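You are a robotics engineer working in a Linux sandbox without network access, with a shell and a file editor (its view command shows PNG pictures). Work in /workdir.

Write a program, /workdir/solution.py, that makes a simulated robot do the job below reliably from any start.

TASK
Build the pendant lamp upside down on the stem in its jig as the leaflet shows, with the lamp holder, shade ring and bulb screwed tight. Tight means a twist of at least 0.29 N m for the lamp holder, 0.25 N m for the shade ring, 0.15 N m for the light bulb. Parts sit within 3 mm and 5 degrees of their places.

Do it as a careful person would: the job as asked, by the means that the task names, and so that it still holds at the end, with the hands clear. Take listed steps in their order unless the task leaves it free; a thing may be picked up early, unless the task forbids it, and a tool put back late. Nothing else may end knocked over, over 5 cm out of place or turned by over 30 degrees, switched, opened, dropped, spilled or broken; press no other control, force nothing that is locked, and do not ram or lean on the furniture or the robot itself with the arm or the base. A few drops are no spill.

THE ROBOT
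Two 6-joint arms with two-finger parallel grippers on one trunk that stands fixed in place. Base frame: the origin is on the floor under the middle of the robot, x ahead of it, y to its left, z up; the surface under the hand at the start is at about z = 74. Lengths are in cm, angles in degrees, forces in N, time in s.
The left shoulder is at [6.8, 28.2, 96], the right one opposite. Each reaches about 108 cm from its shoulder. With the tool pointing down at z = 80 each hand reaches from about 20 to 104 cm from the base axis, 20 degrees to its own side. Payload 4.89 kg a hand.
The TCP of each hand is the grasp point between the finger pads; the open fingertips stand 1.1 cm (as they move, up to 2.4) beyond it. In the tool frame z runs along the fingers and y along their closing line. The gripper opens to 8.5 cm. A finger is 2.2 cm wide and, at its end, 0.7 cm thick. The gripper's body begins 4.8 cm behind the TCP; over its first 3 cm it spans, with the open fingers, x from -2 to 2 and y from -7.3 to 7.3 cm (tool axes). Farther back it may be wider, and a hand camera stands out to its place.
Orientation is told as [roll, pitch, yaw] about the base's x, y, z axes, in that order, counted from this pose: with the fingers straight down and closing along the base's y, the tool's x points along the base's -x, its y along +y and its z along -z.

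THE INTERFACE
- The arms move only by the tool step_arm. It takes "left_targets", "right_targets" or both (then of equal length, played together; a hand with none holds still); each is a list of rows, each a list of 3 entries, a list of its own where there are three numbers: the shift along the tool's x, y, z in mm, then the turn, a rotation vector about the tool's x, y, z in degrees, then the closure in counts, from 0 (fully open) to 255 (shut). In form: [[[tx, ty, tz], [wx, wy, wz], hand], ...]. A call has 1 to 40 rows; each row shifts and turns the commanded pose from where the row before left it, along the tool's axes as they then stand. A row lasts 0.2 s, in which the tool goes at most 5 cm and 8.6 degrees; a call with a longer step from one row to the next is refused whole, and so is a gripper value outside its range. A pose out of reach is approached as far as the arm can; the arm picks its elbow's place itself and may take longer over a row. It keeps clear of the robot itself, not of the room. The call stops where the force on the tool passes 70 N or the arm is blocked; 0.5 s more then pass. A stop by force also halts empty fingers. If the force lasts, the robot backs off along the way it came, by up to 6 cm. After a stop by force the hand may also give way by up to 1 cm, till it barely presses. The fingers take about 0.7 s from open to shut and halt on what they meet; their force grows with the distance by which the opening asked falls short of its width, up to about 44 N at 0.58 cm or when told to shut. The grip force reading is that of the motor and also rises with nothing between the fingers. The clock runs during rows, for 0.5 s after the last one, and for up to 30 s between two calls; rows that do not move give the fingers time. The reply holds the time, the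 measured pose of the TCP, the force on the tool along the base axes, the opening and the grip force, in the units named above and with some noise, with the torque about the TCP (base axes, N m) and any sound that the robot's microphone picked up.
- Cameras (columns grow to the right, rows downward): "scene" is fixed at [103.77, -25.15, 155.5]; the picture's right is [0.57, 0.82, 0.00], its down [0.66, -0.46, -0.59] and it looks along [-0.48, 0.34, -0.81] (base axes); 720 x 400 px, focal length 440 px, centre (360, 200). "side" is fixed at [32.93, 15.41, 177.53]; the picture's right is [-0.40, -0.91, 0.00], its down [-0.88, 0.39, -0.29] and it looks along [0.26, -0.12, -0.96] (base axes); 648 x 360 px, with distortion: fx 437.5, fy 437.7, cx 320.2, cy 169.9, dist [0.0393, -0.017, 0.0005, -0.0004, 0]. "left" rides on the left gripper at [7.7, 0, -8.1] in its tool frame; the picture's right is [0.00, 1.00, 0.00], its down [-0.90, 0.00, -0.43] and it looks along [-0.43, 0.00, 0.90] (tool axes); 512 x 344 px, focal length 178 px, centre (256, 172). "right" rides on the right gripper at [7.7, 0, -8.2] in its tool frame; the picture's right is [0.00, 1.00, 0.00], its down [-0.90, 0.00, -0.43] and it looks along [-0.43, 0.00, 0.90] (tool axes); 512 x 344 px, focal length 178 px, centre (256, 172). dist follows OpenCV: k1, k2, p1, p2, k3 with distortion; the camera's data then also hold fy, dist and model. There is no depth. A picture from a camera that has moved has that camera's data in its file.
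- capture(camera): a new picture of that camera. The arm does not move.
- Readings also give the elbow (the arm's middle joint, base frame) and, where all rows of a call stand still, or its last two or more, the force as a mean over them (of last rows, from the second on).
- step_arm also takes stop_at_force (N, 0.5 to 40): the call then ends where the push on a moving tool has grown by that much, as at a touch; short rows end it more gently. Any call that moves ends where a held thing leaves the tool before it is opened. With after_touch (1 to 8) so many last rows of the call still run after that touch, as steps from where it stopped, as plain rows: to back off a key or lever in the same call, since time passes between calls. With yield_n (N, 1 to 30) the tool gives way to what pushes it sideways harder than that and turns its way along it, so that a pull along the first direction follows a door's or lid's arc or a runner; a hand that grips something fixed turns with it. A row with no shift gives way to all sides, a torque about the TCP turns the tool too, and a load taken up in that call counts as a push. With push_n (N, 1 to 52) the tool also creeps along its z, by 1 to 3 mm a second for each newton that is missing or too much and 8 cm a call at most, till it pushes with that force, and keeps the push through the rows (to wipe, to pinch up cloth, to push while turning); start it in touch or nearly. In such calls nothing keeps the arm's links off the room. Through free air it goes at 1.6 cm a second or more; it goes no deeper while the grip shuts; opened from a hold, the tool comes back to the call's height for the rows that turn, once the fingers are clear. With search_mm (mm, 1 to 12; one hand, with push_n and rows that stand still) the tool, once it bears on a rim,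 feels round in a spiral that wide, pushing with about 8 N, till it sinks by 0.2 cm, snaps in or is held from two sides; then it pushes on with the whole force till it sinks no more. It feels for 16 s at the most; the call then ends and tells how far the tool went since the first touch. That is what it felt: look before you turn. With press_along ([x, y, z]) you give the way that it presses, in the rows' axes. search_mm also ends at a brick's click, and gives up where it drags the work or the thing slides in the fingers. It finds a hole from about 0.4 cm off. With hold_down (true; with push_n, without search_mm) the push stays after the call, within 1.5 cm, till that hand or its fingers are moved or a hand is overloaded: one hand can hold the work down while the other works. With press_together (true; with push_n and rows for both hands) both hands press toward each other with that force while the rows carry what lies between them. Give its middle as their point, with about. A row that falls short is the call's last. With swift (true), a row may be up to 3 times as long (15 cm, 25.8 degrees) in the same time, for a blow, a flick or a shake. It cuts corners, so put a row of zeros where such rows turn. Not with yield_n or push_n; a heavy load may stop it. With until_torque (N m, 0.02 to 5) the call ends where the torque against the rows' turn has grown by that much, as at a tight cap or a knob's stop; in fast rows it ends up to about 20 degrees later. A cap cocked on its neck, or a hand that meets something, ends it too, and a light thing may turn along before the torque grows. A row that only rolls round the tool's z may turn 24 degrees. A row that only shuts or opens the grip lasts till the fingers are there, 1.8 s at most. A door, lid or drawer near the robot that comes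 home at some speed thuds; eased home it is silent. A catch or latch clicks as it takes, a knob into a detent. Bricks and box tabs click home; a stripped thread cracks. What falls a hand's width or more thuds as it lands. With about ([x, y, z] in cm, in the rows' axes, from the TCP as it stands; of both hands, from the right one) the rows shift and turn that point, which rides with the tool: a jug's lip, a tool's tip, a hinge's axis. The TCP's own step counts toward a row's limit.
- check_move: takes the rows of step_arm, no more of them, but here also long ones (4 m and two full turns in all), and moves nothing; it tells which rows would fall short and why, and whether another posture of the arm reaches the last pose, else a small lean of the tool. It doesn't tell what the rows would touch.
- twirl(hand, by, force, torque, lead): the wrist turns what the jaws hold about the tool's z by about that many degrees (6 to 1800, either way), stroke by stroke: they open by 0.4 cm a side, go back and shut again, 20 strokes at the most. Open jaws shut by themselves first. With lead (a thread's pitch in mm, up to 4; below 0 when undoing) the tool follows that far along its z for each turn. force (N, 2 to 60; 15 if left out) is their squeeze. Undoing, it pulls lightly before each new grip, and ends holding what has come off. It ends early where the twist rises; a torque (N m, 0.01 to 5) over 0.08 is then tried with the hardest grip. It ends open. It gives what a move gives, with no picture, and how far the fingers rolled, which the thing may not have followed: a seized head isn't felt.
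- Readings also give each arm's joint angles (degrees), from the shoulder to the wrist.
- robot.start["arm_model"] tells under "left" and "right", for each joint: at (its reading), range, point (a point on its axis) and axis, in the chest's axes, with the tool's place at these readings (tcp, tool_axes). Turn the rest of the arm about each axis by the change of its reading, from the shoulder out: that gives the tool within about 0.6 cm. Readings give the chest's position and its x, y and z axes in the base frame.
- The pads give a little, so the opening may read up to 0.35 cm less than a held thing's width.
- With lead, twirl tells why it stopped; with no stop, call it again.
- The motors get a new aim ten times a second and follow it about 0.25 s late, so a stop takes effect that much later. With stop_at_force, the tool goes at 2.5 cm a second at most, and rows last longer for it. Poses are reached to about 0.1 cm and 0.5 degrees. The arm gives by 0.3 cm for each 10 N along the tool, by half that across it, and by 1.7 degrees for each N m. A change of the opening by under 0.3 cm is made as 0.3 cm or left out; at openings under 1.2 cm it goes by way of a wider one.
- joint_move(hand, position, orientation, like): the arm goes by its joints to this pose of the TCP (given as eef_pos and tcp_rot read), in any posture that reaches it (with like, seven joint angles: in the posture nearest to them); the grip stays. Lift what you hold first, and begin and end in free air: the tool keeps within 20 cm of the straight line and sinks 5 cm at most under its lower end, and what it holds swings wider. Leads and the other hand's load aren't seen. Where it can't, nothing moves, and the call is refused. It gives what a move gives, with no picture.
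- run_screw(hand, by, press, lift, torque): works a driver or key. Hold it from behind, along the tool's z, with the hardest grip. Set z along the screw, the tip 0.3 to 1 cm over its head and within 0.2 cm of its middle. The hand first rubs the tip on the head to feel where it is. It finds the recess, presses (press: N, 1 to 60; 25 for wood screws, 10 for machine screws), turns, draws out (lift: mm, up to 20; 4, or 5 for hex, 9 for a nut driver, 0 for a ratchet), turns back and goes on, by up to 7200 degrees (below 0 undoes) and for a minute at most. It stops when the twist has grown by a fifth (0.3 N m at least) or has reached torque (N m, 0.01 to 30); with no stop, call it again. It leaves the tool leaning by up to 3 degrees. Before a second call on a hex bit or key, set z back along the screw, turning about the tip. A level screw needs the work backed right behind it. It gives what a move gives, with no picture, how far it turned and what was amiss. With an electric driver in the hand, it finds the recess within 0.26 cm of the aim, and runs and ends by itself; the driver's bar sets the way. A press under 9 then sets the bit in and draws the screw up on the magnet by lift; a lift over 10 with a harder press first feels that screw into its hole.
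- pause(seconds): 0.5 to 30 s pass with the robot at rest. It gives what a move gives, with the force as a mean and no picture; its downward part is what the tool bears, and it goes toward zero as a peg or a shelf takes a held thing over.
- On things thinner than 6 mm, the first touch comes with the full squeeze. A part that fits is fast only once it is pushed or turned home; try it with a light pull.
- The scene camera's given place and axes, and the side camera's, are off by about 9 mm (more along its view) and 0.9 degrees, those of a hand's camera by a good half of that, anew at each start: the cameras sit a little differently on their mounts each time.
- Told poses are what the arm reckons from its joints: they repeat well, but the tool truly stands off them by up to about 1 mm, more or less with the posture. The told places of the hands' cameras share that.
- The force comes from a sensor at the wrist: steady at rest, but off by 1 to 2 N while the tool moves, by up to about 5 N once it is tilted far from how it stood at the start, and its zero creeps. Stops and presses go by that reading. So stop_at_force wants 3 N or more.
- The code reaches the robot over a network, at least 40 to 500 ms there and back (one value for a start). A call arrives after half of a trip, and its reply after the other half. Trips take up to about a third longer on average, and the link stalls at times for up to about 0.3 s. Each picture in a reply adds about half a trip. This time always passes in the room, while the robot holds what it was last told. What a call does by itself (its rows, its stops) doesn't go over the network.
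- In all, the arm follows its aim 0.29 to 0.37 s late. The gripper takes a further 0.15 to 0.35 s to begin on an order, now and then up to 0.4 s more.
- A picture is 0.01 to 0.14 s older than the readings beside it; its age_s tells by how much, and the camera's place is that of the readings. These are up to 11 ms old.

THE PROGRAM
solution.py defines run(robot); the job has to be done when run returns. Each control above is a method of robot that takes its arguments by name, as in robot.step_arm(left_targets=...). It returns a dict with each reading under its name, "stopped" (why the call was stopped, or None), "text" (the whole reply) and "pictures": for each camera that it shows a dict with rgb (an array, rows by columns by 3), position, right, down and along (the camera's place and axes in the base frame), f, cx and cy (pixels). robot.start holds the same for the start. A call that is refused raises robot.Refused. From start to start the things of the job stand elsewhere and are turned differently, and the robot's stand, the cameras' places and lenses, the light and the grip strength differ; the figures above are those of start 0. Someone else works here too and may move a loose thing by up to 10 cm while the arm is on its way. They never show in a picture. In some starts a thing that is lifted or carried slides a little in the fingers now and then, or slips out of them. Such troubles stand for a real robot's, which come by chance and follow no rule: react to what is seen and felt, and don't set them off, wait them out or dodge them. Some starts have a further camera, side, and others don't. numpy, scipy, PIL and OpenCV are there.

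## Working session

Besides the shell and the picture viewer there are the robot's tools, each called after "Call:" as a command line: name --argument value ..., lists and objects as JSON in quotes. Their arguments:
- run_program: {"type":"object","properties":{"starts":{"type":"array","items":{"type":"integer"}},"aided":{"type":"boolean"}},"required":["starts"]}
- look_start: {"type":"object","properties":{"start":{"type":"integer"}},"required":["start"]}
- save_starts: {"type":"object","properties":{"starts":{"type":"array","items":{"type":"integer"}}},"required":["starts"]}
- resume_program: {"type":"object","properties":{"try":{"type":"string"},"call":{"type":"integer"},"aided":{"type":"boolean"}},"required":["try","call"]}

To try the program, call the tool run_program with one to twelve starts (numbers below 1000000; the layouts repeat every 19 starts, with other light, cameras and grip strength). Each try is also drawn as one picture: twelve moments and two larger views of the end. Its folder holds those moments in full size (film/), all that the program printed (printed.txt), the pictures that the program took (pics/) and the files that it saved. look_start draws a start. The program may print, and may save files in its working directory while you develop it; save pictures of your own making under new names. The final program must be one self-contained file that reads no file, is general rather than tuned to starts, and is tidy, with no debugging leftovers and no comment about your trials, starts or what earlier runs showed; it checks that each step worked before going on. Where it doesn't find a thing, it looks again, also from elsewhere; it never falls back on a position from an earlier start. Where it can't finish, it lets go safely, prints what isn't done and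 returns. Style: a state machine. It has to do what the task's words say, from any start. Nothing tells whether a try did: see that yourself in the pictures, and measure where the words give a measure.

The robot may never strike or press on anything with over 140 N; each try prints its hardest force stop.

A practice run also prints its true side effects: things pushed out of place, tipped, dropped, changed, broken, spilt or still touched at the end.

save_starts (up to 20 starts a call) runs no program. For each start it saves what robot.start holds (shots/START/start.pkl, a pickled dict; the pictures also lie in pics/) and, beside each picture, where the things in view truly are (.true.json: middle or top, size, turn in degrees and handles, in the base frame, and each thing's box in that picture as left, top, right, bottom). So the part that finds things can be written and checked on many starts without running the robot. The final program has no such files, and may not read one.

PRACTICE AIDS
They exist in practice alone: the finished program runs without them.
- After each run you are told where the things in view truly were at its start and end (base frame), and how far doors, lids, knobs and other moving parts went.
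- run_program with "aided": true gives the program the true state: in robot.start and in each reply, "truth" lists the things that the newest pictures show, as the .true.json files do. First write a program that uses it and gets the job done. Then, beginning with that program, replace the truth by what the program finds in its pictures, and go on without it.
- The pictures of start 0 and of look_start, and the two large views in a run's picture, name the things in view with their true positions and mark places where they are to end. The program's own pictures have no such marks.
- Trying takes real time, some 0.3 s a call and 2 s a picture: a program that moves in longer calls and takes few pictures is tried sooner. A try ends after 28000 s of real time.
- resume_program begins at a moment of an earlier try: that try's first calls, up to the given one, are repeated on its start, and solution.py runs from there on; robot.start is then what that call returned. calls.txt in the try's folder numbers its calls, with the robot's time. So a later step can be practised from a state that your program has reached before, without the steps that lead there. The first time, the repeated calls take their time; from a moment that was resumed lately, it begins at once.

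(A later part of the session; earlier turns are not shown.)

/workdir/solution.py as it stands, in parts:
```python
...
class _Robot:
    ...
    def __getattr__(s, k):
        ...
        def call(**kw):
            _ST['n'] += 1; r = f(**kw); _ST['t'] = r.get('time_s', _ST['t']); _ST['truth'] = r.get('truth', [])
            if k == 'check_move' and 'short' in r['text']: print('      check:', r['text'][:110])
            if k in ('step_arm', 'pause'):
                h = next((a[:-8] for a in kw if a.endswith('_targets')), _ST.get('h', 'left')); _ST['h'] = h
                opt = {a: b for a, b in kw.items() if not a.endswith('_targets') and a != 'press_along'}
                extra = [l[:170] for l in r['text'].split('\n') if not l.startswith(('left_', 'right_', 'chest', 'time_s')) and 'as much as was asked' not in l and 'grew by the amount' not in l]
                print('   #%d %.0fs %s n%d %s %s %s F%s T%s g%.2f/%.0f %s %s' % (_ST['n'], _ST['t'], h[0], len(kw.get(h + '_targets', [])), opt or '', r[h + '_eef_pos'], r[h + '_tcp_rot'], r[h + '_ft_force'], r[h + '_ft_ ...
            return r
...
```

Call:
run_program --starts '[0]' --aided true

```text
start 0: the program ran to its end; ended at 746 s after 429 calls; force stops 0; side effects: pd bulb is still touched; picture: runs/017_start0/film.png
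truly, at the start (base frame, cm): brass spacer middle [71.5, -2.9, 74.9], turned -50.0 degrees; brass cup middle [48.0, 8.7, 75.0], turned -126.0 degrees; fibre washer middle [44.9, -5.4, 74.2], turned -90.0 degrees; fibre washer middle [62.2, -17.1, 74.2], turned -97.0 degrees; glass shade middle [68.4, 25.4, 75.8], turned 113.0 degrees; lamp holder middle [48.7, 22.6, 77.0], turned -176.0 degrees; shade ring middle [72.9, -20.0, 74.7], turned 126.0 degrees; light bulb middle [52.3, -7.3, 75.9], turned 115.0 degrees; pendant leaflet middle [92.9, 7.9, 87.3], turned -86.0 degrees
truly, at the end (base frame, cm): brass spacer middle [62.0, 5.0, 79.5], turned -50.0 degrees; brass cup middle [62.0, 5.0, 81.4], turned -127.0 degrees; fibre washer middle [62.0, 5.0, 83.3], turned -104.0 degrees; fibre washer middle [62.0, 5.0, 84.0], turned -114.0 degrees; glass shade middle [62.0, 5.0, 85.3], turned 95.0 degrees; lamp holder middle [62.0, 5.0, 83.7], turned -70.0 degrees; shade ring middle [62.0, 5.0, 84.9], turned -132.0 degrees; light bulb middle [51.9, -46.0, 105.3], turned 157.0 degrees
tool's z of: [170.0, -170.0]
   #418 725s r n3  [62.53, -24.92, 83.07] [0.3, 0.2, -0.1] F[-0.1, -0.4, 0.6] T[0.05, -0.03, -0.01] g6.72/0  right joints allow a turn about the tool's z of: [170.0, -170.0]
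   #419 727s r n7 {'stop_at_force': 6} [62.54, -24.89, 81.05] [0.3, 0.2, -0.1] F[0.4, -0.2, 0.3] T[0.02, 0.03, 0.01] g6.72/0  right joints allow a turn about the tool's z of: [170.0, -170.0]
   #420 729s r n1  [62.53, -24.89, 81.06] [0.3, 0.2, -0.1] F[0.3, -0.1, 0.3] T[0.0, 0.03, 0.01] g4.45/17  right joints allow a turn about the tool's z of: [170.0, -170.0]
   #421 731s r n5  [62.51, -24.92, 83.53] [0.3, 0.2, -0.1] F[0.1, -0.2, -0.8] T[0.02, -0.02, -0.03] g4.45/17  right joints allow a turn about the tool's z of: [170.0, -170.0]
   LOOK 57
      settle1 bulb mid [ 62.22 -24.92  80.94] axis [-0.04 -0.    1.  ] tilt 2.1 m0.48 moved [-0.21  0.    0.13]  ERR [-0.18 -0.02  0.24] truetilt 0
      settle1 bulb mid [ 61.53 -24.92  81.57] axis [-0.17  0.    0.99] tilt 9.7 m0.50 moved [-0.04  0.01 -0.05]  ERR [-0.87 -0.02  0.87] truetilt 0
   LOAD [ 0.28 -0.01  2.59] [ 0.04  0.   -1.  ]  ERR [-0.18 -0.02  0.24] truetilt 0
   cpu 0.7
== mount (call 422, 731s, step 7)
   #424 737s r n22  [61.81, 5.37, 95.22] [0.1, 2.0, 119.8] F[0.1, -0.6, -0.2] T[0.08, -0.01, -0.02] g4.45/17  right joints allow a turn about the tool's z of: [260.0, -80.0]
   LOOK 58
      settle1 bulb mid [62.03  4.98 92.82] axis [ 0.02 -0.02  1.  ] tilt 1.4 m0.34 moved [ 0.03 -0.07  0.18]  ERR [ 0.13 -0.12  0.32] truetilt 3
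      settle1 bulb mid [61.88  5.2  92.55] axis [-0.    0.04  1.  ] tilt 2.2 m0.38 moved [ 0.11 -0.26  0.27]  ERR [-0.02  0.1   0.05] truetilt 3
mount: the bulb is not to be seen in the fingers
== recover (call 425, 737s, step 7)
   #426 739s l n3  [52.05, 45.94, 113.08] [0.1, 0.0, -0.2] F[-0.2, 0.3, -1.3] T[-0.05, -0.05, -0.02] g8.51/0  left joints allow a turn about the tool's z of: [150.0, -190.0]
   #427 740s l n2  [51.97, 45.99, 112.97] [0.1, 0.0, -0.2] F[-0.2, 0.5, -1.1] T[-0.08, -0.02, -0.01] g8.51/0  left joints allow a turn about the tool's z of: [150.0, -190.0]
   cpu 0.0
== finish (call 427, 740s, step 7)
   #428 742s l n4  [52.0, 46.0, 108.03] [0.1, 0.0, -0.2] F[-0.3, 0.2, -0.6] T[-0.04, -0.02, 0.02] g8.51/0  left joints allow a turn about the tool's z of: [150.0, -190.0]
   #429 746s r n19  [52.06, -46.03, 108.04] [0.1, 0.0, -0.1] F[0.2, 0.5, -0.1] T[-0.07, 0.0, 0.0] g4.45/16  right joints allow a turn about the tool's z of: [190.0, -150.0]
   cpu 0.0
Not done: bulb
```

```bash
cd /workdir && wc -l src/* && sed -i "s/'time_s')) and 'as much/'time_s', 'left joints', 'right joints')) and 'as much/" dev/debug.py && sed -E "s/ +(left|right) joints allow.*\]//" runs/017_start0/printed.txt | cut -c1-190 | sed -n '/^== choose/,$p' | head -215
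```

```text
  224 src/a_geometry.py
   67 src/b_shapes.py
  214 src/c_vision.py
  112 src/d_hand.py
  121 src/e_plan.py
  406 src/f_job.py
 1144 total
== choose (call 48, 75s, step 0)
      check: right hand would fall short: row 3, 4, 5 (row 3: the arm would meet the other arm; short by 15.0 cm and 0.0 de
      check: right hand would fall short: row 3, 4, 5 (row 3: the arm would meet the other arm; short by 15.0 cm and 2.0 de
      check: right hand would fall short: row 3, 4, 5 (row 3: the arm would meet the other arm; short by 15.0 cm and 2.0 de
      check: right hand would fall short: row 3, 4, 5 (row 3: the arm would meet the other arm; short by 15.3 cm and 6.0 de
      check: right hand would fall short: row 3, 4, 5 (row 3: the arm would meet the other arm; short by 15.0 cm and 6.0 de
      check: right hand would fall short: row 3, 4, 5 (row 3: the arm would meet the other arm; short by 16.5 cm and 10.0 d
   errand left spacer mid [71.52 -2.68 74.91] axis [-0. -0.  1.] tilt 0.0 m0.74 State.MOUNT yaw/lean (0.0, array([0., 0., 0.])) play 2.2 cost 0.00
   cpu 0.4
== pick (call 55, 75s, step 0)
   #56 91s l n16  [71.48, -2.68, 85.79] [-0.1, 0.0, -0.2] F[-0.4, -0.3, 0.0] T[0.04, -0.06, -0.02] g8.51/0
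   #57 93s l n1  [71.48, -2.68, 85.8] [-0.1, -0.1, -0.1] F[-0.1, -0.1, 0.1] T[0.01, -0.02, -0.02] g7.04/0
   LOOK 16
      settle1 spacer mid [71.6  -2.8  74.86] axis [-0.06 -0.01  1.  ] tilt 3.3 m0.75 moved [ 0.08  0.08 -0.06]  ERR [ 0.1   0.1  -0.04] truetilt 0
      settle1 spacer mid [71.53 -2.8  74.92] axis [-0. -0.  1.] tilt 0.0 m0.74 moved [-0.07  0.   -0.  ]  ERR [0.03 0.1  0.02] truetilt 0
   #60 95s l n1  [71.48, -2.68, 85.8] [-0.1, -0.1, -0.1] F[0.0, 0.1, -0.4] T[0.0, 0.0, -0.01] g4.51/0
   #61 97s l n4  [71.51, -2.79, 79.79] [-0.1, 0.0, -0.1] F[0.4, -0.2, 0.2] T[0.01, 0.04, 0.02] g4.51/0
   LOOK 17
      settle2 spacer mid [71.62 -2.81 74.79] axis [-0.04 -0.    1.  ] tilt 2.4 m0.86 moved [ 0.09 -0.01 -0.12]  ERR [ 0.12  0.09 -0.11] truetilt 0
      settle2 spacer mid [71.53 -2.81 74.91] axis [-0. -0.  1.] tilt 0.0 m0.83 moved [-0.09  0.   -0.  ]  ERR [0.03 0.09 0.01] truetilt 0
   #64 98s l n1  [71.51, -2.79, 79.81] [-0.1, -0.1, -0.1] F[0.1, -0.1, 0.1] T[0.02, 0.01, 0.02] g4.51/0
   #65 100s l n3  [71.48, -2.81, 78.83] [-0.1, 0.0, -0.1] F[0.3, -0.2, 0.1] T[0.04, 0.04, 0.02] g4.51/0
   #66 101s l n2  [71.59, -2.86, 78.74] [-0.1, -0.1, -0.1] F[0.1, -0.3, -0.1] T[0.04, 0.02, 0.01] g4.51/0
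   #67 102s l n2  [71.49, -2.78, 78.71] [-0.1, -0.1, -0.1] F[0.1, -0.1, 0.1] T[0.02, 0.0, 0.01] g4.51/0
   #68 105s l n7 {'stop_at_force': 6} [71.44, -2.76, 76.65] [-0.1, 0.0, -0.1] F[0.1, -0.6, 0.0] T[0.09, 0.01, 0.02] g4.51/0
   #69 106s l n1  [71.44, -2.75, 76.65] [-0.1, 0.0, -0.1] F[0.1, -0.6, -0.2] T[0.11, 0.03, 0.03] g2.40/44
   #70 108s l n5  [71.46, -2.75, 79.12] [-0.1, 0.0, -0.1] F[0.2, 0.2, -0.6] T[-0.05, 0.04, 0.0] g2.40/44
   #71 109s l n2  [71.5, -2.88, 79.28] [0.1, 0.2, 0.2] F[0.2, 0.4, -0.8] T[-0.06, 0.03, -0.01] g2.40/44
   #72 111s l n2  [71.54, -2.79, 79.27] [0.1, 0.2, 0.2] F[-0.2, -0.1, -0.8] T[0.02, -0.04, -0.01] g2.40/44
   LOOK 18
      settle1 spacer mid [71.67 -2.8  77.45] axis [-0.03 -0.01  1.  ] tilt 1.7 m0.86 moved [ 0.05 -0.02 -0.08]  ERR [ 0.07 -0.   -0.05] truetilt 0
      settle1 spacer mid [71.71 -2.8  77.39] axis [-0.01 -0.01  1.  ] tilt 0.9 m0.86 moved [-0.14 -0.02  0.07]  ERR [ 0.11 -0.   -0.11] truetilt 0
   LOAD [-0.14 -0.02  1.82] [ 0.03 -0.01 -1.  ]  ERR [ 0.07 -0.   -0.05] truetilt 0
   cpu 0.8
== mount (call 73, 111s, step 0)
   #75 114s l n9  [61.89, 5.1, 86.23] [-0.2, 1.6, 0.2] F[0.5, 0.1, -0.5] T[-0.03, 0.07, 0.01] g2.40/44
   LOOK 19
      settle1 spacer mid [61.98  5.08 84.4 ] axis [-0. -0.  1.] tilt 0.2 m0.78 moved [ 0.01 -0.   -0.01]  ERR [ 0.08  0.08 -0.1 ] truetilt 2
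      settle1 spacer mid [62.13  5.08 84.14] axis [ 0.28 -0.    0.96] tilt 16.5 m0.67 moved [-0.45  0.    0.38]  ERR [ 0.23  0.08 -0.36] truetilt 2
   LOAD [-0.14 -0.02  1.83] [ 0.03 -0.01 -1.  ]  ERR [ 0.08  0.08 -0.1 ] truetilt 2
   #78 116s l n2  [61.9, 5.09, 86.23] [-0.2, 1.5, 0.2] F[0.6, 0.4, -0.4] T[-0.07, 0.08, 0.01] g2.40/44
   #79 118s l n4  [61.85, 5.13, 84.64] [-0.2, 1.5, 0.2] F[0.2, 0.0, 0.0] T[-0.02, 0.04, 0.0] g2.40/44
   #80 119s l n25 {'stop_at_force': 4} [61.88, 5.14, 84.32] [-0.2, 1.5, 0.2] F[0.1, 0.1, 0.3] T[-0.02, 0.0, 0.02] g2.40/43 STOP
   #81 125s l n3 {'push_n': 5, 'search_mm': 3} [61.98, 5.1, 81.27] [-0.3, 1.3, 0.2] F[0.5, 0.1, 0.3] T[-0.03, 0.06, 0.0] g2.40/44 STOP | stopped in row 3 (left hand): it sank and bears again
   #82 127s l n1  [61.98, 5.1, 81.27] [-0.3, 1.3, 0.2] F[0.7, 0.3, -0.2] T[-0.04, 0.11, 0.0] g3.55/0
   #83 129s l n8  [62.16, 5.17, 90.3] [-0.3, 1.2, 0.2] F[0.1, 0.1, -0.6] T[-0.01, 0.02, 0.0] g3.55/0
   cpu 0.5
== inspect (call 83, 129s, step 0)
   #84 131s l n1  [62.15, 5.17, 90.29] [-0.3, 1.3, 0.2] F[0.2, 0.2, -0.2] T[-0.02, 0.03, 0.0] g8.51/0
   LOOK 20
      settle1 spacer mid [62.06  5.09 79.5 ] axis [-0.06 -0.03  1.  ] tilt 3.5 m0.67 moved [0.07 0.03 0.02]  ERR [0.06 0.09 0.  ] truetilt 0
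The spacer is in its place.
   cpu 0.1
== choose (call 85, 131s, step 1)
   errand left cup mid [47.94  8.75 75.01] axis [0. 0. 1.] tilt 0.0 m0.73 State.MOUNT yaw/lean (0.0, array([0., 0., 0.])) play 2.2 cost 0.00
   cpu 0.1
== pick (call 86, 131s, step 1)
   #87 134s l n7  [47.94, 8.72, 85.48] [-0.1, 0.1, 0.2] F[0.6, -0.1, -0.3] T[0.03, 0.07, 0.01] g8.51/0
   #88 136s l n1  [47.95, 8.72, 85.48] [-0.1, 0.1, 0.2] F[0.7, -0.3, -0.4] T[0.06, 0.08, 0.01] g8.03/0
   LOOK 21
      settle1 cup mid [48.02  8.8  75.01] axis [-0.04  0.02  1.  ] tilt 2.5 m0.74 moved [ 0.08  0.05 -0.  ]  ERR [0.02 0.1  0.01] truetilt 0
      settle1 cup mid [48.01  8.8  75.02] axis [-0.  0.  1.] tilt 0.0 m0.73 moved [-0.01  0.    0.  ]  ERR [0.01 0.1  0.02] truetilt 0
   #91 137s l n1  [47.95, 8.72, 85.48] [-0.1, 0.1, 0.2] F[0.5, -0.3, -0.4] T[0.06, 0.06, 0.02] g8.03/0
   #92 139s l n4  [47.97, 8.81, 79.46] [-0.1, 0.1, 0.2] F[-0.7, 0.0, -0.3] T[0.01, -0.1, 0.0] g8.03/0
   LOOK 22
      settle2 cup mid [48.11  8.81 74.91] axis [0.01 0.08 1.  ] tilt 4.5 m0.77 moved [ 0.1   0.01 -0.11]  ERR [ 0.11  0.11 -0.09] truetilt 0
      settle2 cup mid [47.99  8.79 75.02] axis [-0.  0.  1.] tilt 0.0 m0.73 moved [-0.12 -0.01  0.  ]  ERR [-0.01  0.09  0.02] truetilt 0
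   #95 140s l n1  [47.97, 8.81, 79.47] [-0.1, 0.1, 0.2] F[-0.2, -0.1, -0.4] T[0.02, -0.02, 0.01] g8.03/0
   #96 142s l n2  [47.96, 8.79, 78.5] [-0.1, 0.1, 0.2] F[0.0, 0.3, -0.1] T[-0.05, 0.0, 0.01] g8.03/0
   #97 144s l n7 {'stop_at_force': 6} [47.94, 8.81, 76.51] [-0.1, 0.1, 0.2] F[0.5, 0.2, 0.0] T[-0.04, 0.06, 0.01] g8.03/0
   #98 146s l n1  [47.94, 8.81, 76.52] [-0.1, 0.1, 0.2] F[0.6, 0.0, -0.2] T[-0.03, 0.06, 0.0] g5.76/44
   #99 148s l n5  [47.95, 8.82, 78.95] [-0.1, 0.1, 0.2] F[0.1, 0.3, -1.1] T[-0.04, 0.03, 0.01] g5.76/43
   LOOK 23
      settle1 cup mid [48.12  8.81 77.48] axis [0.09 0.   1.  ] tilt 5.2 m0.69 moved [ 0.12 -0.01  0.03]  ERR [0.12 0.11 0.08] truetilt 0
      settle1 cup mid [48.45  8.8  76.84] axis [-0.14  0.    0.99] tilt 8.2 m0.71 moved [-0.16 -0.02  0.18]  ERR [ 0.45  0.1  -0.56] truetilt 0
   LOAD [-0.17 -0.01  1.47] [-0.09 -0.   -1.  ]  ERR [0.12 0.11 0.08] truetilt 0
   cpu 0.7
== mount (call 100, 148s, step 1)
   #102 152s l n9  [61.66, 5.06, 85.95] [-0.3, -5.1, 0.2] F[0.8, 0.2, -0.8] T[-0.04, 0.11, -0.01] g5.76/44
   LOOK 24
      settle1 cup mid [61.98  5.03 84.48] axis [-0. -0.  1.] tilt 0.2 m0.68 moved [ 0.01 -0.01 -0.02]  ERR [ 0.08  0.03 -0.02] truetilt 5
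      settle1 cup mid [62.17  4.99 84.07] axis [-0.21  0.02  0.98] tilt 12.1 m0.70 moved [-0.25 -0.05  0.29]  ERR [ 0.27 -0.01 -0.43] truetilt 5
   LOAD [-0.19 -0.02  1.49] [-0.09 -0.01 -1.  ]  ERR [ 0.08  0.03 -0.02] truetilt 5
   #105 153s l n2  [61.66, 5.06, 85.95] [-0.3, -5.1, 0.2] F[0.5, 0.0, -0.8] T[-0.02, 0.08, -0.01] g5.76/43
   #106 155s l n4  [61.59, 5.13, 84.4] [-0.3, -5.1, 0.2] F[0.2, 0.2, -0.7] T[-0.03, 0.03, 0.0] g5.76/44
   #107 158s l n14 {'stop_at_force': 4} [61.66, 5.09, 82.96] [-0.3, -5.1, 0.2] F[0.0, 0.0, 0.4] T[-0.02, -0.04, 0.01] g5.76/43 STOP
   #108 160s l n1  [61.66, 5.09, 82.96] [-0.3, -5.1, 0.2] F[-0.4, 0.0, -0.4] T[0.0, -0.07, 0.0] g6.96/0
   #109 162s l n7  [60.85, 5.13, 91.95] [-0.3, -5.1, 0.2] F[0.7, 0.4, -0.8] T[-0.06, 0.09, -0.02] g6.96/0
   cpu 0.5
== inspect (call 109, 162s, step 1)
   #110 164s l n1  [60.84, 5.13, 91.96] [-0.3, -5.1, 0.2] F[0.3, 0.5, -0.9] T[-0.08, 0.03, -0.03] g8.51/0
   LOOK 25
      settle1 cup mid [62.12  5.08 81.27] axis [-0.02  0.06  1.  ] tilt 3.4 m0.70 moved [ 0.15  0.02 -0.11]  ERR [ 0.12  0.08 -0.13] truetilt 0
The cup is in its place.
   cpu 0.1
== choose (call 111, 164s, step 2)
   errand left lamp holder mid [48.55 22.59 77.02] axis [ 0. -0.  1.] tilt 0.0 m0.76 State.MOUNT yaw/lean (0.0, array([0., 0., 0.])) play 2.2 cost 0.00
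   cpu 0.1
== pick (call 112, 164s, step 2)
   #113 167s l n9  [48.58, 22.55, 89.14] [0.0, 0.2, 0.1] F[0.5, -0.3, -0.5] T[0.02, 0.06, 0.01] g8.51/0
   #114 168s l n1  [48.58, 22.54, 89.15] [0.0, 0.2, 0.1] F[0.2, -0.2, -0.6] T[0.02, 0.01, 0.01] g7.04/0
   LOOK 26
      settle1 lamp holder mid [48.72 22.61 76.91] axis [-0.01 -0.    1.  ] tilt 0.7 m0.84 moved [ 0.17  0.02 -0.11]  ERR [ 0.02  0.01 -0.09] truetilt 0
      settle1 lamp holder mid [48.66 22.6  77.01] axis [-0. -0.  1.] tilt 0.0 m0.84 moved [-0.06 -0.   -0.  ]  ERR [-0.04  0.    0.01] truetilt 0
   #117 170s l n1  [48.58, 22.54, 89.15] [0.0, 0.2, 0.1] F[0.1, -0.3, -0.5] T[0.02, 0.01, 0.01] g6.05/0
   #118 172s l n5  [48.61, 22.61, 83.16] [0.0, 0.2, 0.1] F[-0.1, 0.6, -0.4] T[-0.11, -0.03, 0.02] g6.05/0
   LOOK 27
      settle2 lamp holder mid [48.71 22.6  76.92] axis [-0.01 -0.    1.  ] tilt 0.6 m0.86 moved [ 0.05 -0.   -0.09]  ERR [ 0.01  0.   -0.08] truetilt 0
      settle2 lamp holder mid [48.65 22.6  77.01] axis [-0. -0.  1.] tilt 0.0 m0.87 moved [-0.06 -0.   -0.01]  ERR [-0.05 -0.    0.01] truetilt 0
   #121 174s l n1  [48.6, 22.61, 83.17] [0.0, 0.2, 0.1] F[0.1, 0.5, -0.5] T[-0.1, 0.0, 0.02] g6.05/0
   #122 175s l n3  [48.59, 22.59, 82.15] [0.0, 0.2, 0.1] F[0.3, 0.5, 0.3] T[-0.09, 0.07, 0.01] g6.05/0
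   #123 178s l n7 {'stop_at_force': 6} [48.64, 22.6, 80.14] [0.0, 0.2, 0.1] F[0.0, 0.2, -0.5] T[-0.04, -0.01, 0.0] g6.05/0
   #124 180s l n1  [48.63, 22.61, 80.15] [0.1, 0.2, 0.1] F[-0.1, 0.0, -0.2] T[-0.02, -0.02, 0.01] g3.84/43
   #125 182s l n5  [48.58, 22.56, 82.62] [0.1, 0.2, 0.1] F[0.2, -0.2, -0.9] T[0.05, 0.03, -0.01] g3.84/43
   LOOK 28
      settle1 lamp holder mid [48.67 22.55 79.43] axis [-0.01 -0.    1.  ] tilt 0.4 m0.77 moved [ 0.07 -0.02 -0.04]  ERR [-0.03  0.05 -0.07] truetilt 0
      settle1 lamp holder mid [48.73 22.55 79.29] axis [0.06 0.   1.  ] tilt 3.7 m0.69 moved [-0.07 -0.02  0.  ]  ERR [ 0.03  0.05 -0.21] truetilt 0
   LOAD [-0.1  -0.02  3.19] [ 0.01 -0.   -1.  ]  ERR [-0.03  0.05 -0.07] truetilt 0
   cpu 0.7
== mount (call 126, 182s, step 2)
   #128 187s l n18  [61.98, 4.98, 89.69] [0.2, 0.6, 109.9] F[0.3, 0.3, -0.5] T[-0.05, 0.04, 0.01] g3.84/44
   LOOK 29
      settle1 lamp holder mid [61.94  5.08 86.47] axis [ 0.01 -0.    1.  ] tilt 0.5 m0.78 moved [-0.02  0.04 -0.03]  ERR [-0.06  0.18 -0.13] truetilt 1
      settle1 lamp holder mid [61.93  5.12 86.28] axis [-0.05  0.14  0.99] tilt 8.6 m0.75 moved [ 0.04 -0.11 -0.02]  ERR [-0.07  0.22 -0.32] truetilt 1
   LOAD [-0.15 -0.01  3.22] [ 0.02 -0.   -1.  ]  ERR [-0.06  0.19 -0.13] truetilt 1
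   #131 189s l n2  [61.98, 4.99, 89.68] [-0.1, 1.0, 109.9] F[0.5, 0.4, -0.2] T[-0.05, 0.08, 0.02] g3.84/43
   #132 190s l n3  [62.02, 4.94, 88.12] [-0.1, 1.0, 109.9] F[0.2, 0.3, -0.5] T[-0.06, 0.04, -0.01] g3.84/43
   #133 192s l n8 {'stop_at_force': 4} [62.01, 4.94, 87.77] [-0.1, 1.0, 109.9] F[-0.1, 0.6, 0.8] T[-0.1, 0.0, 0.04] g3.84/43 STOP
   #134 199s l n3 {'push_n': 5, 'search_mm': 3} [61.99, 5.02, 87.43] [0.1, 0.6, 109.9] F[-0.1, -0.8, 0.2] T[0.01, 0.0, 0.01] g3.81/44 STOP | stopped in row 3 (left hand): it sank and bears a
   cpu 0.5
== screw (call 134, 199s, step 2)
   #135 208s l n28 {'push_n': 4, 'until_torque': 0.1} [61.99, 5.1, 87.34] [0.1, 0.5, -114.3] F[0.9, -3.7, 3.7] T[0.05, 0.08, 0.05] g3.81/44
   #136 210s l n1  [61.99, 5.09, 87.34] [0.0, 0.5, -114.3] F[0.0, 0.2, -0.3] T[0.0, 0.0, 0.0] g4.80/0
   #137 212s l n2  [61.9, 5.15, 87.03] [0.0, 0.0, -114.3] F[-0.1, 0.1, -0.6] T[-0.01, -0.01, 0.0] g4.80/0
   #138 213s l n2  [61.98, 5.09, 87.25] [0.0, 0.0, -114.3] F[0.5, 0.2, -0.5] T[-0.03, 0.08, 0.0] g4.80/0
   #139 216s l n12  [61.98, 5.08, 87.27] [0.0, -0.1, 120.3] F[0.4, 0.2, -0.7] T[-0.03, 0.04, 0.03] g4.80/0
   #140 218s l n1  [61.97, 5.07, 87.27] [0.1, -0.1, 120.3] F[0.9, 0.5, -0.3] T[-0.05, 0.14, 0.01] g3.76/44
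   #141 227s l n30 {'push_n': 4, 'until_torque': 0.1} [61.97, 5.03, 87.18] [0.1, 0.1, -119.8] F[-0.6, 1.3, 3.5] T[-0.08, 0.08, 0.05] g3.76/44
   #142 229s l n1  [61.97, 5.03, 87.18] [0.1, 0.1, -119.9] F[0.3, 0.6, -0.6] T[-0.09, 0.04, 0.01] g4.77/0
   #143 230s l n2  [62.02, 5.13, 86.97] [0.1, 0.1, -119.9] F[0.0, 0.2, -0.2] T[-0.04, 0.0, 0.0] g4.77/0
   #144 231s l n2  [61.98, 5.02, 87.08] [0.1, 0.1, -119.9] F[-0.3, 0.4, -0.5] T[-0.06, -0.05, 0.0] g4.77/0
   #145 234s l n12  [61.98, 5.01, 87.06] [0.3, -0.1, 120.1] F[0.3, 0.6, -0.1] T[-0.09, 0.05, 0.01] g4.77/0
   #146 236s l n1  [62.0, 5.02, 87.09] [0.2, -0.1, 120.1] F[0.4, 0.8, -0.1] T[-0.1, 0.04, 0.0] g3.81/43
   #147 247s l n30 {'push_n': 4, 'until_torque': 0.1} [61.99, 5.06, 87.0] [0.1, 0.0, -120.0] F[-1.2, 1.0, 3.5] T[0.06, -0.12, 0.06] g3.81/43
   #148 249s l n1  [61.99, 5.05, 87.01] [0.1, 0.0, -120.0] F[0.0, 0.0, -0.4] T[0.0, 0.0, -0.01] g4.88/0
   #149 250s l n2  [61.93, 4.97, 86.88] [-0.4, 0.1, -120.0] F[0.5, 0.5, -0.6] T[-0.1, 0.06, 0.0] g4.88/0
   #150 251s l n2  [61.99, 5.06, 86.99] [0.0, -0.5, -120.0] F[0.2, 0.5, -0.5] T[-0.06, 0.04, 0.0] g4.88/0
   #151 253s l n2  [61.97, 5.16, 87.1] [0.1, 0.0, -120.0] F[0.4, -0.3, -0.5] T[0.03, 0.07, -0.01] g4.88/0
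   #152 256s l n12  [61.96, 5.0, 86.97] [-0.1, -0.4, 120.1] F[0.2, 0.6, -0.6] T[-0.09, 0.03, 0.0] g4.88/0
   #153 258s l n1  [62.0, 5.02, 86.99] [-0.2, -0.3, 120.1] F[0.5, 0.5, -0.1] T[-0.04, -0.03, 0.03] g3.76/43
   #154 266s l n30 {'push_n': 4, 'until_torque': 0.1} [62.0, 5.05, 86.9] [-0.2, 0.2, -119.7] F[1.5, 2.9, 3.8] T[-0.08, 0.18, 0.07] g3.76/44
   #155 267s l n1  [62.0, 5.05, 86.9] [-0.2, 0.2, -119.8] F[0.5, -0.2, -0.7] T[0.02, 0.06, 0.0] g4.77/0
   #156 269s l n2  [61.91, 4.98, 86.72] [0.3, 0.1, -119.8] F[0.0, 0.3, -0.3] T[-0.04, 0.0, -0.01] g4.77/0
   #157 270s l n2  [61.95, 5.18, 87.0] [-0.1, -0.2, -119.8] F[0.5, -0.6, -0.6] T[0.1, 0.05, 0.0] g4.77/0
   #158 271s l n2  [61.97, 5.03, 86.87] [-0.1, -0.1, -119.8] F[0.1, 0.4, -0.7] T[-0.05, 0.02, 0.03] g4.77/0
   #159 274s l n12  [61.98, 5.06, 86.98] [-0.1, -0.2, 119.9] F[0.8, 0.2, -0.4] T[-0.03, 0.11, -0.01] g4.77/0
   #160 277s l n1  [61.98, 5.05, 87.0] [-0.1, -0.1, 119.9] F[0.4, 0.5, -0.3] T[-0.12, 0.1, -0.03] g3.76/43
   #161 287s l n30 {'push_n': 4, 'until_torque': 0.1} [61.98, 5.04, 86.9] [-0.1, 0.0, -119.8] F[-1.1, 0.3, 4.2] T[0.04, 0.03, 0.06] g3.76/43
   #162 289s l n1  [61.98, 5.04, 86.9] [-0.1, 0.0, -119.9] F[0.1, -0.7, -0.8] T[0.08, 0.0, 0.01] g4.77/0
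   #163 291s l n2  [61.96, 5.04, 86.62] [-0.2, 0.0, -119.9] F[0.2, 0.3, -0.5] T[-0.05, 0.04, 0.01] g4.77/0
   #164 292s l n2  [62.03, 5.14, 86.81] [0.4, 0.0, -119.9] F[0.4, -0.1, -0.5] T[0.0, 0.07, 0.0] g4.77/0
   #165 293s l n2  [61.98, 5.03, 86.91] [-0.2, 0.0, -119.9] F[1.1, 0.5, -0.6] T[-0.08, 0.15, -0.02] g4.77/0
   #166 296s l n12  [61.97, 5.01, 86.91] [0.1, -0.2, 120.1] F[0.2, 0.4, -0.9] T[-0.05, 0.05, -0.01] g4.77/0
   #167 299s l n1  [62.0, 5.03, 86.93] [0.0, -0.2, 120.1] F[0.6, 0.0, -0.9] T[0.01, 0.0, -0.04] g3.76/43
   #168 310s l n30 {'push_n': 4, 'until_torque': 0.1} [61.98, 5.05, 86.83] [-0.1, 0.1, -120.0] F[-1.2, 0.9, 4.3] T[-0.03, -0.04, 0.08] g3.76/44
   #169 312s l n1  [61.98, 5.06, 86.63] [-0.1, 0.1, -120.1] F[0.4, 0.2, -0.1] T[-0.03, 0.05, -0.01] g4.77/0
   #170 313s l n2  [62.0, 5.05, 86.55] [-0.1, 0.1, -120.1] F[0.4, 0.1, 0.0] T[-0.02, 0.05, 0.01] g4.77/0
   #171 314s l n2  [61.89, 5.14, 86.74] [-0.1, 0.1, -120.1] F[0.7, 0.3, -0.6] T[-0.05, 0.11, -0.01] g4.77/0
   #172 315s l n2  [61.91, 5.01, 86.74] [0.2, 0.1, -119.7] F[0.3, 0.1, -0.7] T[-0.03, 0.05, 0.0] g4.77/0
   #173 319s l n12  [62.02, 5.05, 86.73] [0.1, 0.1, 119.9] F[0.5, 0.3, -0.6] T[-0.03, 0.07, -0.01] g4.77/0
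   #174 321s l n1  [62.0, 5.03, 86.73] [0.1, 0.0, 119.9] F[1.3, 0.5, -0.6] T[-0.5, 0.49, -0.02] g3.76/43
   #175 322s l n30 {'push_n': 4, 'until_torque': 0.1} [62.01, 5.01, 86.73] [0.1, 0.1, 117.0] F[1.0, -0.7, 0.5] T[0.39, -0.1, -0.15] g3.71/43 STOP
   #176 323s l n2  [62.01, 5.01, 86.73] [0.1, 0.1, 115.7] F[-0.8, 0.4, -0.2] T[0.31, -0.48, 0.16] g3.71/42
   #177 324s l n2  [62.01, 5.01, 86.73] [0.1, 0.0, 112.8] F[-2.1, -0.2, 0.4] T[0.37, -0.48, 0.24] g3.71/42
   #178 325s l n2  [62.0, 5.01, 86.73] [0.1, 0.0, 110.2] F[-0.5, 0.1, 1.0] T[-0.19, 0.51, 0.37] g3.71/43
   #179 327s l n2  [62.0, 5.01, 86.73] [0.1, -0.1, 107.7] F[0.1, 0.0, -0.4] T[-0.09, -0.19, 0.75] g3.76/42
   #180 328s l n0 {'seconds': 0.5} [62.0, 5.01, 86.73] [0.1, -0.1, 107.4] F[1.1, 0.3, -0.3] T[-0.11, 0.25, 0.62] g3.76/42  
   #181 329s l n0 {'seconds': 0.5} [62.0, 5.01, 86.73] [0.1, -0.1, 107.2] F[-0.7, 0.9, 0.0] T[-0.11, -0.23, 0.51] g3.76/42  
   #182 330s l n0 {'seconds': 0.5} [62.0, 5.01, 86.73] [0.1, -0.1, 107.0] F[2.0, 0.0, -0.4] T[-0.22, 0.04, 0.55] g3.76/43  
   #183 331s l n1  [62.0, 5.01, 86.73] [0.1, -0.1, 106.5] F[0.2, 0.9, -0.1] T[-0.14, 0.02, 0.01] g4.93/0
   #184 334s l n7  [61.99, 5.03, 95.71] [0.0, -0.1, 106.5] F[0.2, 0.3, -0.5] T[-0.05, 0.05, -0.01] g4.93/0
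   #185 335s l n2  [62.04, 5.12, 95.71] [0.3, 0.1, 104.8] F[0.6, 0.7, -0.6] T[-0.12, 0.09, -0.02] g4.93/0
   #186 336s l n2  [62.01, 4.92, 95.78] [0.3, 0.1, 104.8] F[0.3, 0.4, -0.8] T[-0.08, 0.05, 0.01] g4.93/0
   cpu 0.2
== inspect (call 186, 336s, step 2)
   #187 338s l n1  [62.0, 4.92, 95.79] [0.0, 0.5, 104.8] F[0.4, 0.2, -0.2] T[-0.04, 0.06, 0.0] g8.51/0
   LOOK 30
      settle1 lamp holder mid [62.01  4.95 83.76] axis [0.   0.02 1.  ] tilt 1.1 m0.80 moved [ 0.04 -0.11  0.07]  ERR [ 0.01 -0.05  0.06] truetilt 0
The lamp holder is in its place.
   cpu 0.1
== choose (call 188, 338s, step 3)
      check: right hand would fall short: row 4 (row 4: the arm would meet the other arm; short by 13.1 cm and 0.0 degrees;
      check: right hand would fall short: row 4 (row 4: the arm would meet the other arm; short by 13.3 cm and 6.0 degrees;
      check: right hand would fall short: row 4 (row 4: the arm would meet the other arm; short by 13.3 cm and 6.0 degrees;
      check: right hand would fall short: row 4 (row 4: the arm would meet the other arm; short by 13.1 cm and 11.0 degrees
      check: right hand would fall short: row 4 (row 4: the arm would meet the other arm; short by 13.1 cm and 11.0 degrees
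      check: right hand would fall short: row 4 (row 4: the arm would meet the other arm; short by 13.1 cm and 17.0 degrees
   errand left washer mid [44.88 -5.38 74.21] axis [0. 0. 1.] tilt 0.0 m0.82 State.MOUNT yaw/lean (0.0, array([0., 0., 0.])) play 2.2 cost 0.00
   cpu 0.7
== pick (call 195, 338s, step 3)
   #196 344s l n17  [44.94, -5.44, 85.0] [0.0, -0.2, 0.4] F[0.4, 0.6, -0.3] T[-0.11, 0.06, 0.01] g8.51/0
   #197 346s l n2  [44.85, -5.37, 85.02] [0.0, -0.2, -0.1] F[0.3, 0.5, 0.1] T[-0.07, 0.04, 0.0] g8.51/0
   #198 347s l n1  [44.85, -5.37, 85.01] [0.0, -0.2, -0.1] F[0.1, 0.5, -0.4] T[-0.07, 0.02, 0.0] g7.71/0
   LOOK 31
      settle1 washer mid [44.91 -5.28 74.06] axis [-0.04 -0.    1.  ] tilt 2.2 m0.94 moved [ 0.03  0.1  -0.15]  ERR [ 0.01  0.12 -0.14] truetilt 0
      settle1 washer mid [44.86 -5.27 74.22] axis [-0. -0.  1.] tilt 0.0 m0.94 moved [-0.05  0.   -0.  ]  ERR [-0.04  0.13  0.02] truetilt 0
   #201 349s l n1  [44.85, -5.37, 85.02] [0.0, -0.2, -0.1] F[-0.1, 0.4, -0.4] T[-0.07, 0.0, 0.01] g7.71/0
   #202 350s l n4  [44.8, -5.24, 79.02] [0.0, -0.1, -0.1] F[0.2, 0.8, -0.1] T[-0.12, 0.04, 0.02] g7.71/0
   LOOK 32
      settle2 washer mid [44.9  -5.29 74.11] axis [-0.04 -0.01  1.  ] tilt 2.3 m0.95 moved [ 0.04 -0.01 -0.11]  ERR [-0.    0.11 -0.09] truetilt 0
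      settle2 washer mid [44.86 -5.29 74.21] axis [-0. -0.  1.] tilt 0.0 m0.96 moved [-0.03 -0.   -0.  ]  ERR [-0.04  0.11  0.01] truetilt 0
   #205 352s l n1  [44.81, -5.24, 79.03] [0.0, -0.2, -0.1] F[0.3, 0.7, 0.0] T[-0.09, 0.05, 0.02] g7.71/0
   #206 354s l n3  [44.85, -5.27, 78.06] [0.0, -0.2, -0.1] F[0.4, 0.1, 0.0] T[-0.01, 0.05, 0.01] g7.71/0
   #207 356s l n7 {'stop_at_force': 6} [44.85, -5.29, 76.02] [0.0, -0.1, -0.1] F[-0.1, 0.2, -0.1] T[-0.02, -0.01, 0.01] g7.71/0
   #208 359s l n1  [44.85, -5.29, 76.04] [0.0, -0.1, -0.1] F[0.2, 0.2, 0.4] T[-0.01, 0.01, 0.01] g5.47/43
```

```bash
cd /workdir && grep -E "found|   jig" runs/017_start0/printed.txt
```

```text
   jig left [61.97  5.06 73.98] mount [-0.19  0.03 -1.2 ]
   jig right [61.99  5.01 74.05] mount [ 0.2  -0.19  0.35]
   found jig mid [61.98  5.04 77.79] axis [-0. -0.  1.] tilt 0.0 m1.00
   found bulb stand mid [ 62.49 -24.91  74.89] axis [-0. -0.  1.] tilt 0.0 m0.78
   found rails mid [ 51.49 -18.47  74.42] axis [ 0. -0.  1.] tilt 0.0 m0.78
   found shade mid [68.15 25.49 75.82] axis [-0. -0.  1.] tilt 0.0 m0.72
   found lamp holder mid [48.55 22.59 77.02] axis [ 0. -0.  1.] tilt 0.0 m0.76
   found cup mid [47.94  8.75 75.01] axis [0. 0. 1.] tilt 0.0 m0.73
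   found shade ring mid [ 72.99 -19.86  74.76] axis [0. 0. 1.] tilt 0.0 m0.76
   found washer mid [ 62.16 -17.    74.21] axis [0. 0. 1.] tilt 0.0 m0.86
   found washer mid [44.88 -5.38 74.21] axis [0. 0. 1.] tilt 0.0 m0.82
   found spacer mid [71.52 -2.68 74.91] axis [-0. -0.  1.] tilt 0.0 m0.74
   found bulb mid [52.24 -7.23 75.96] axis [0.98 0.03 0.18] tilt 79.7 m0.70
```

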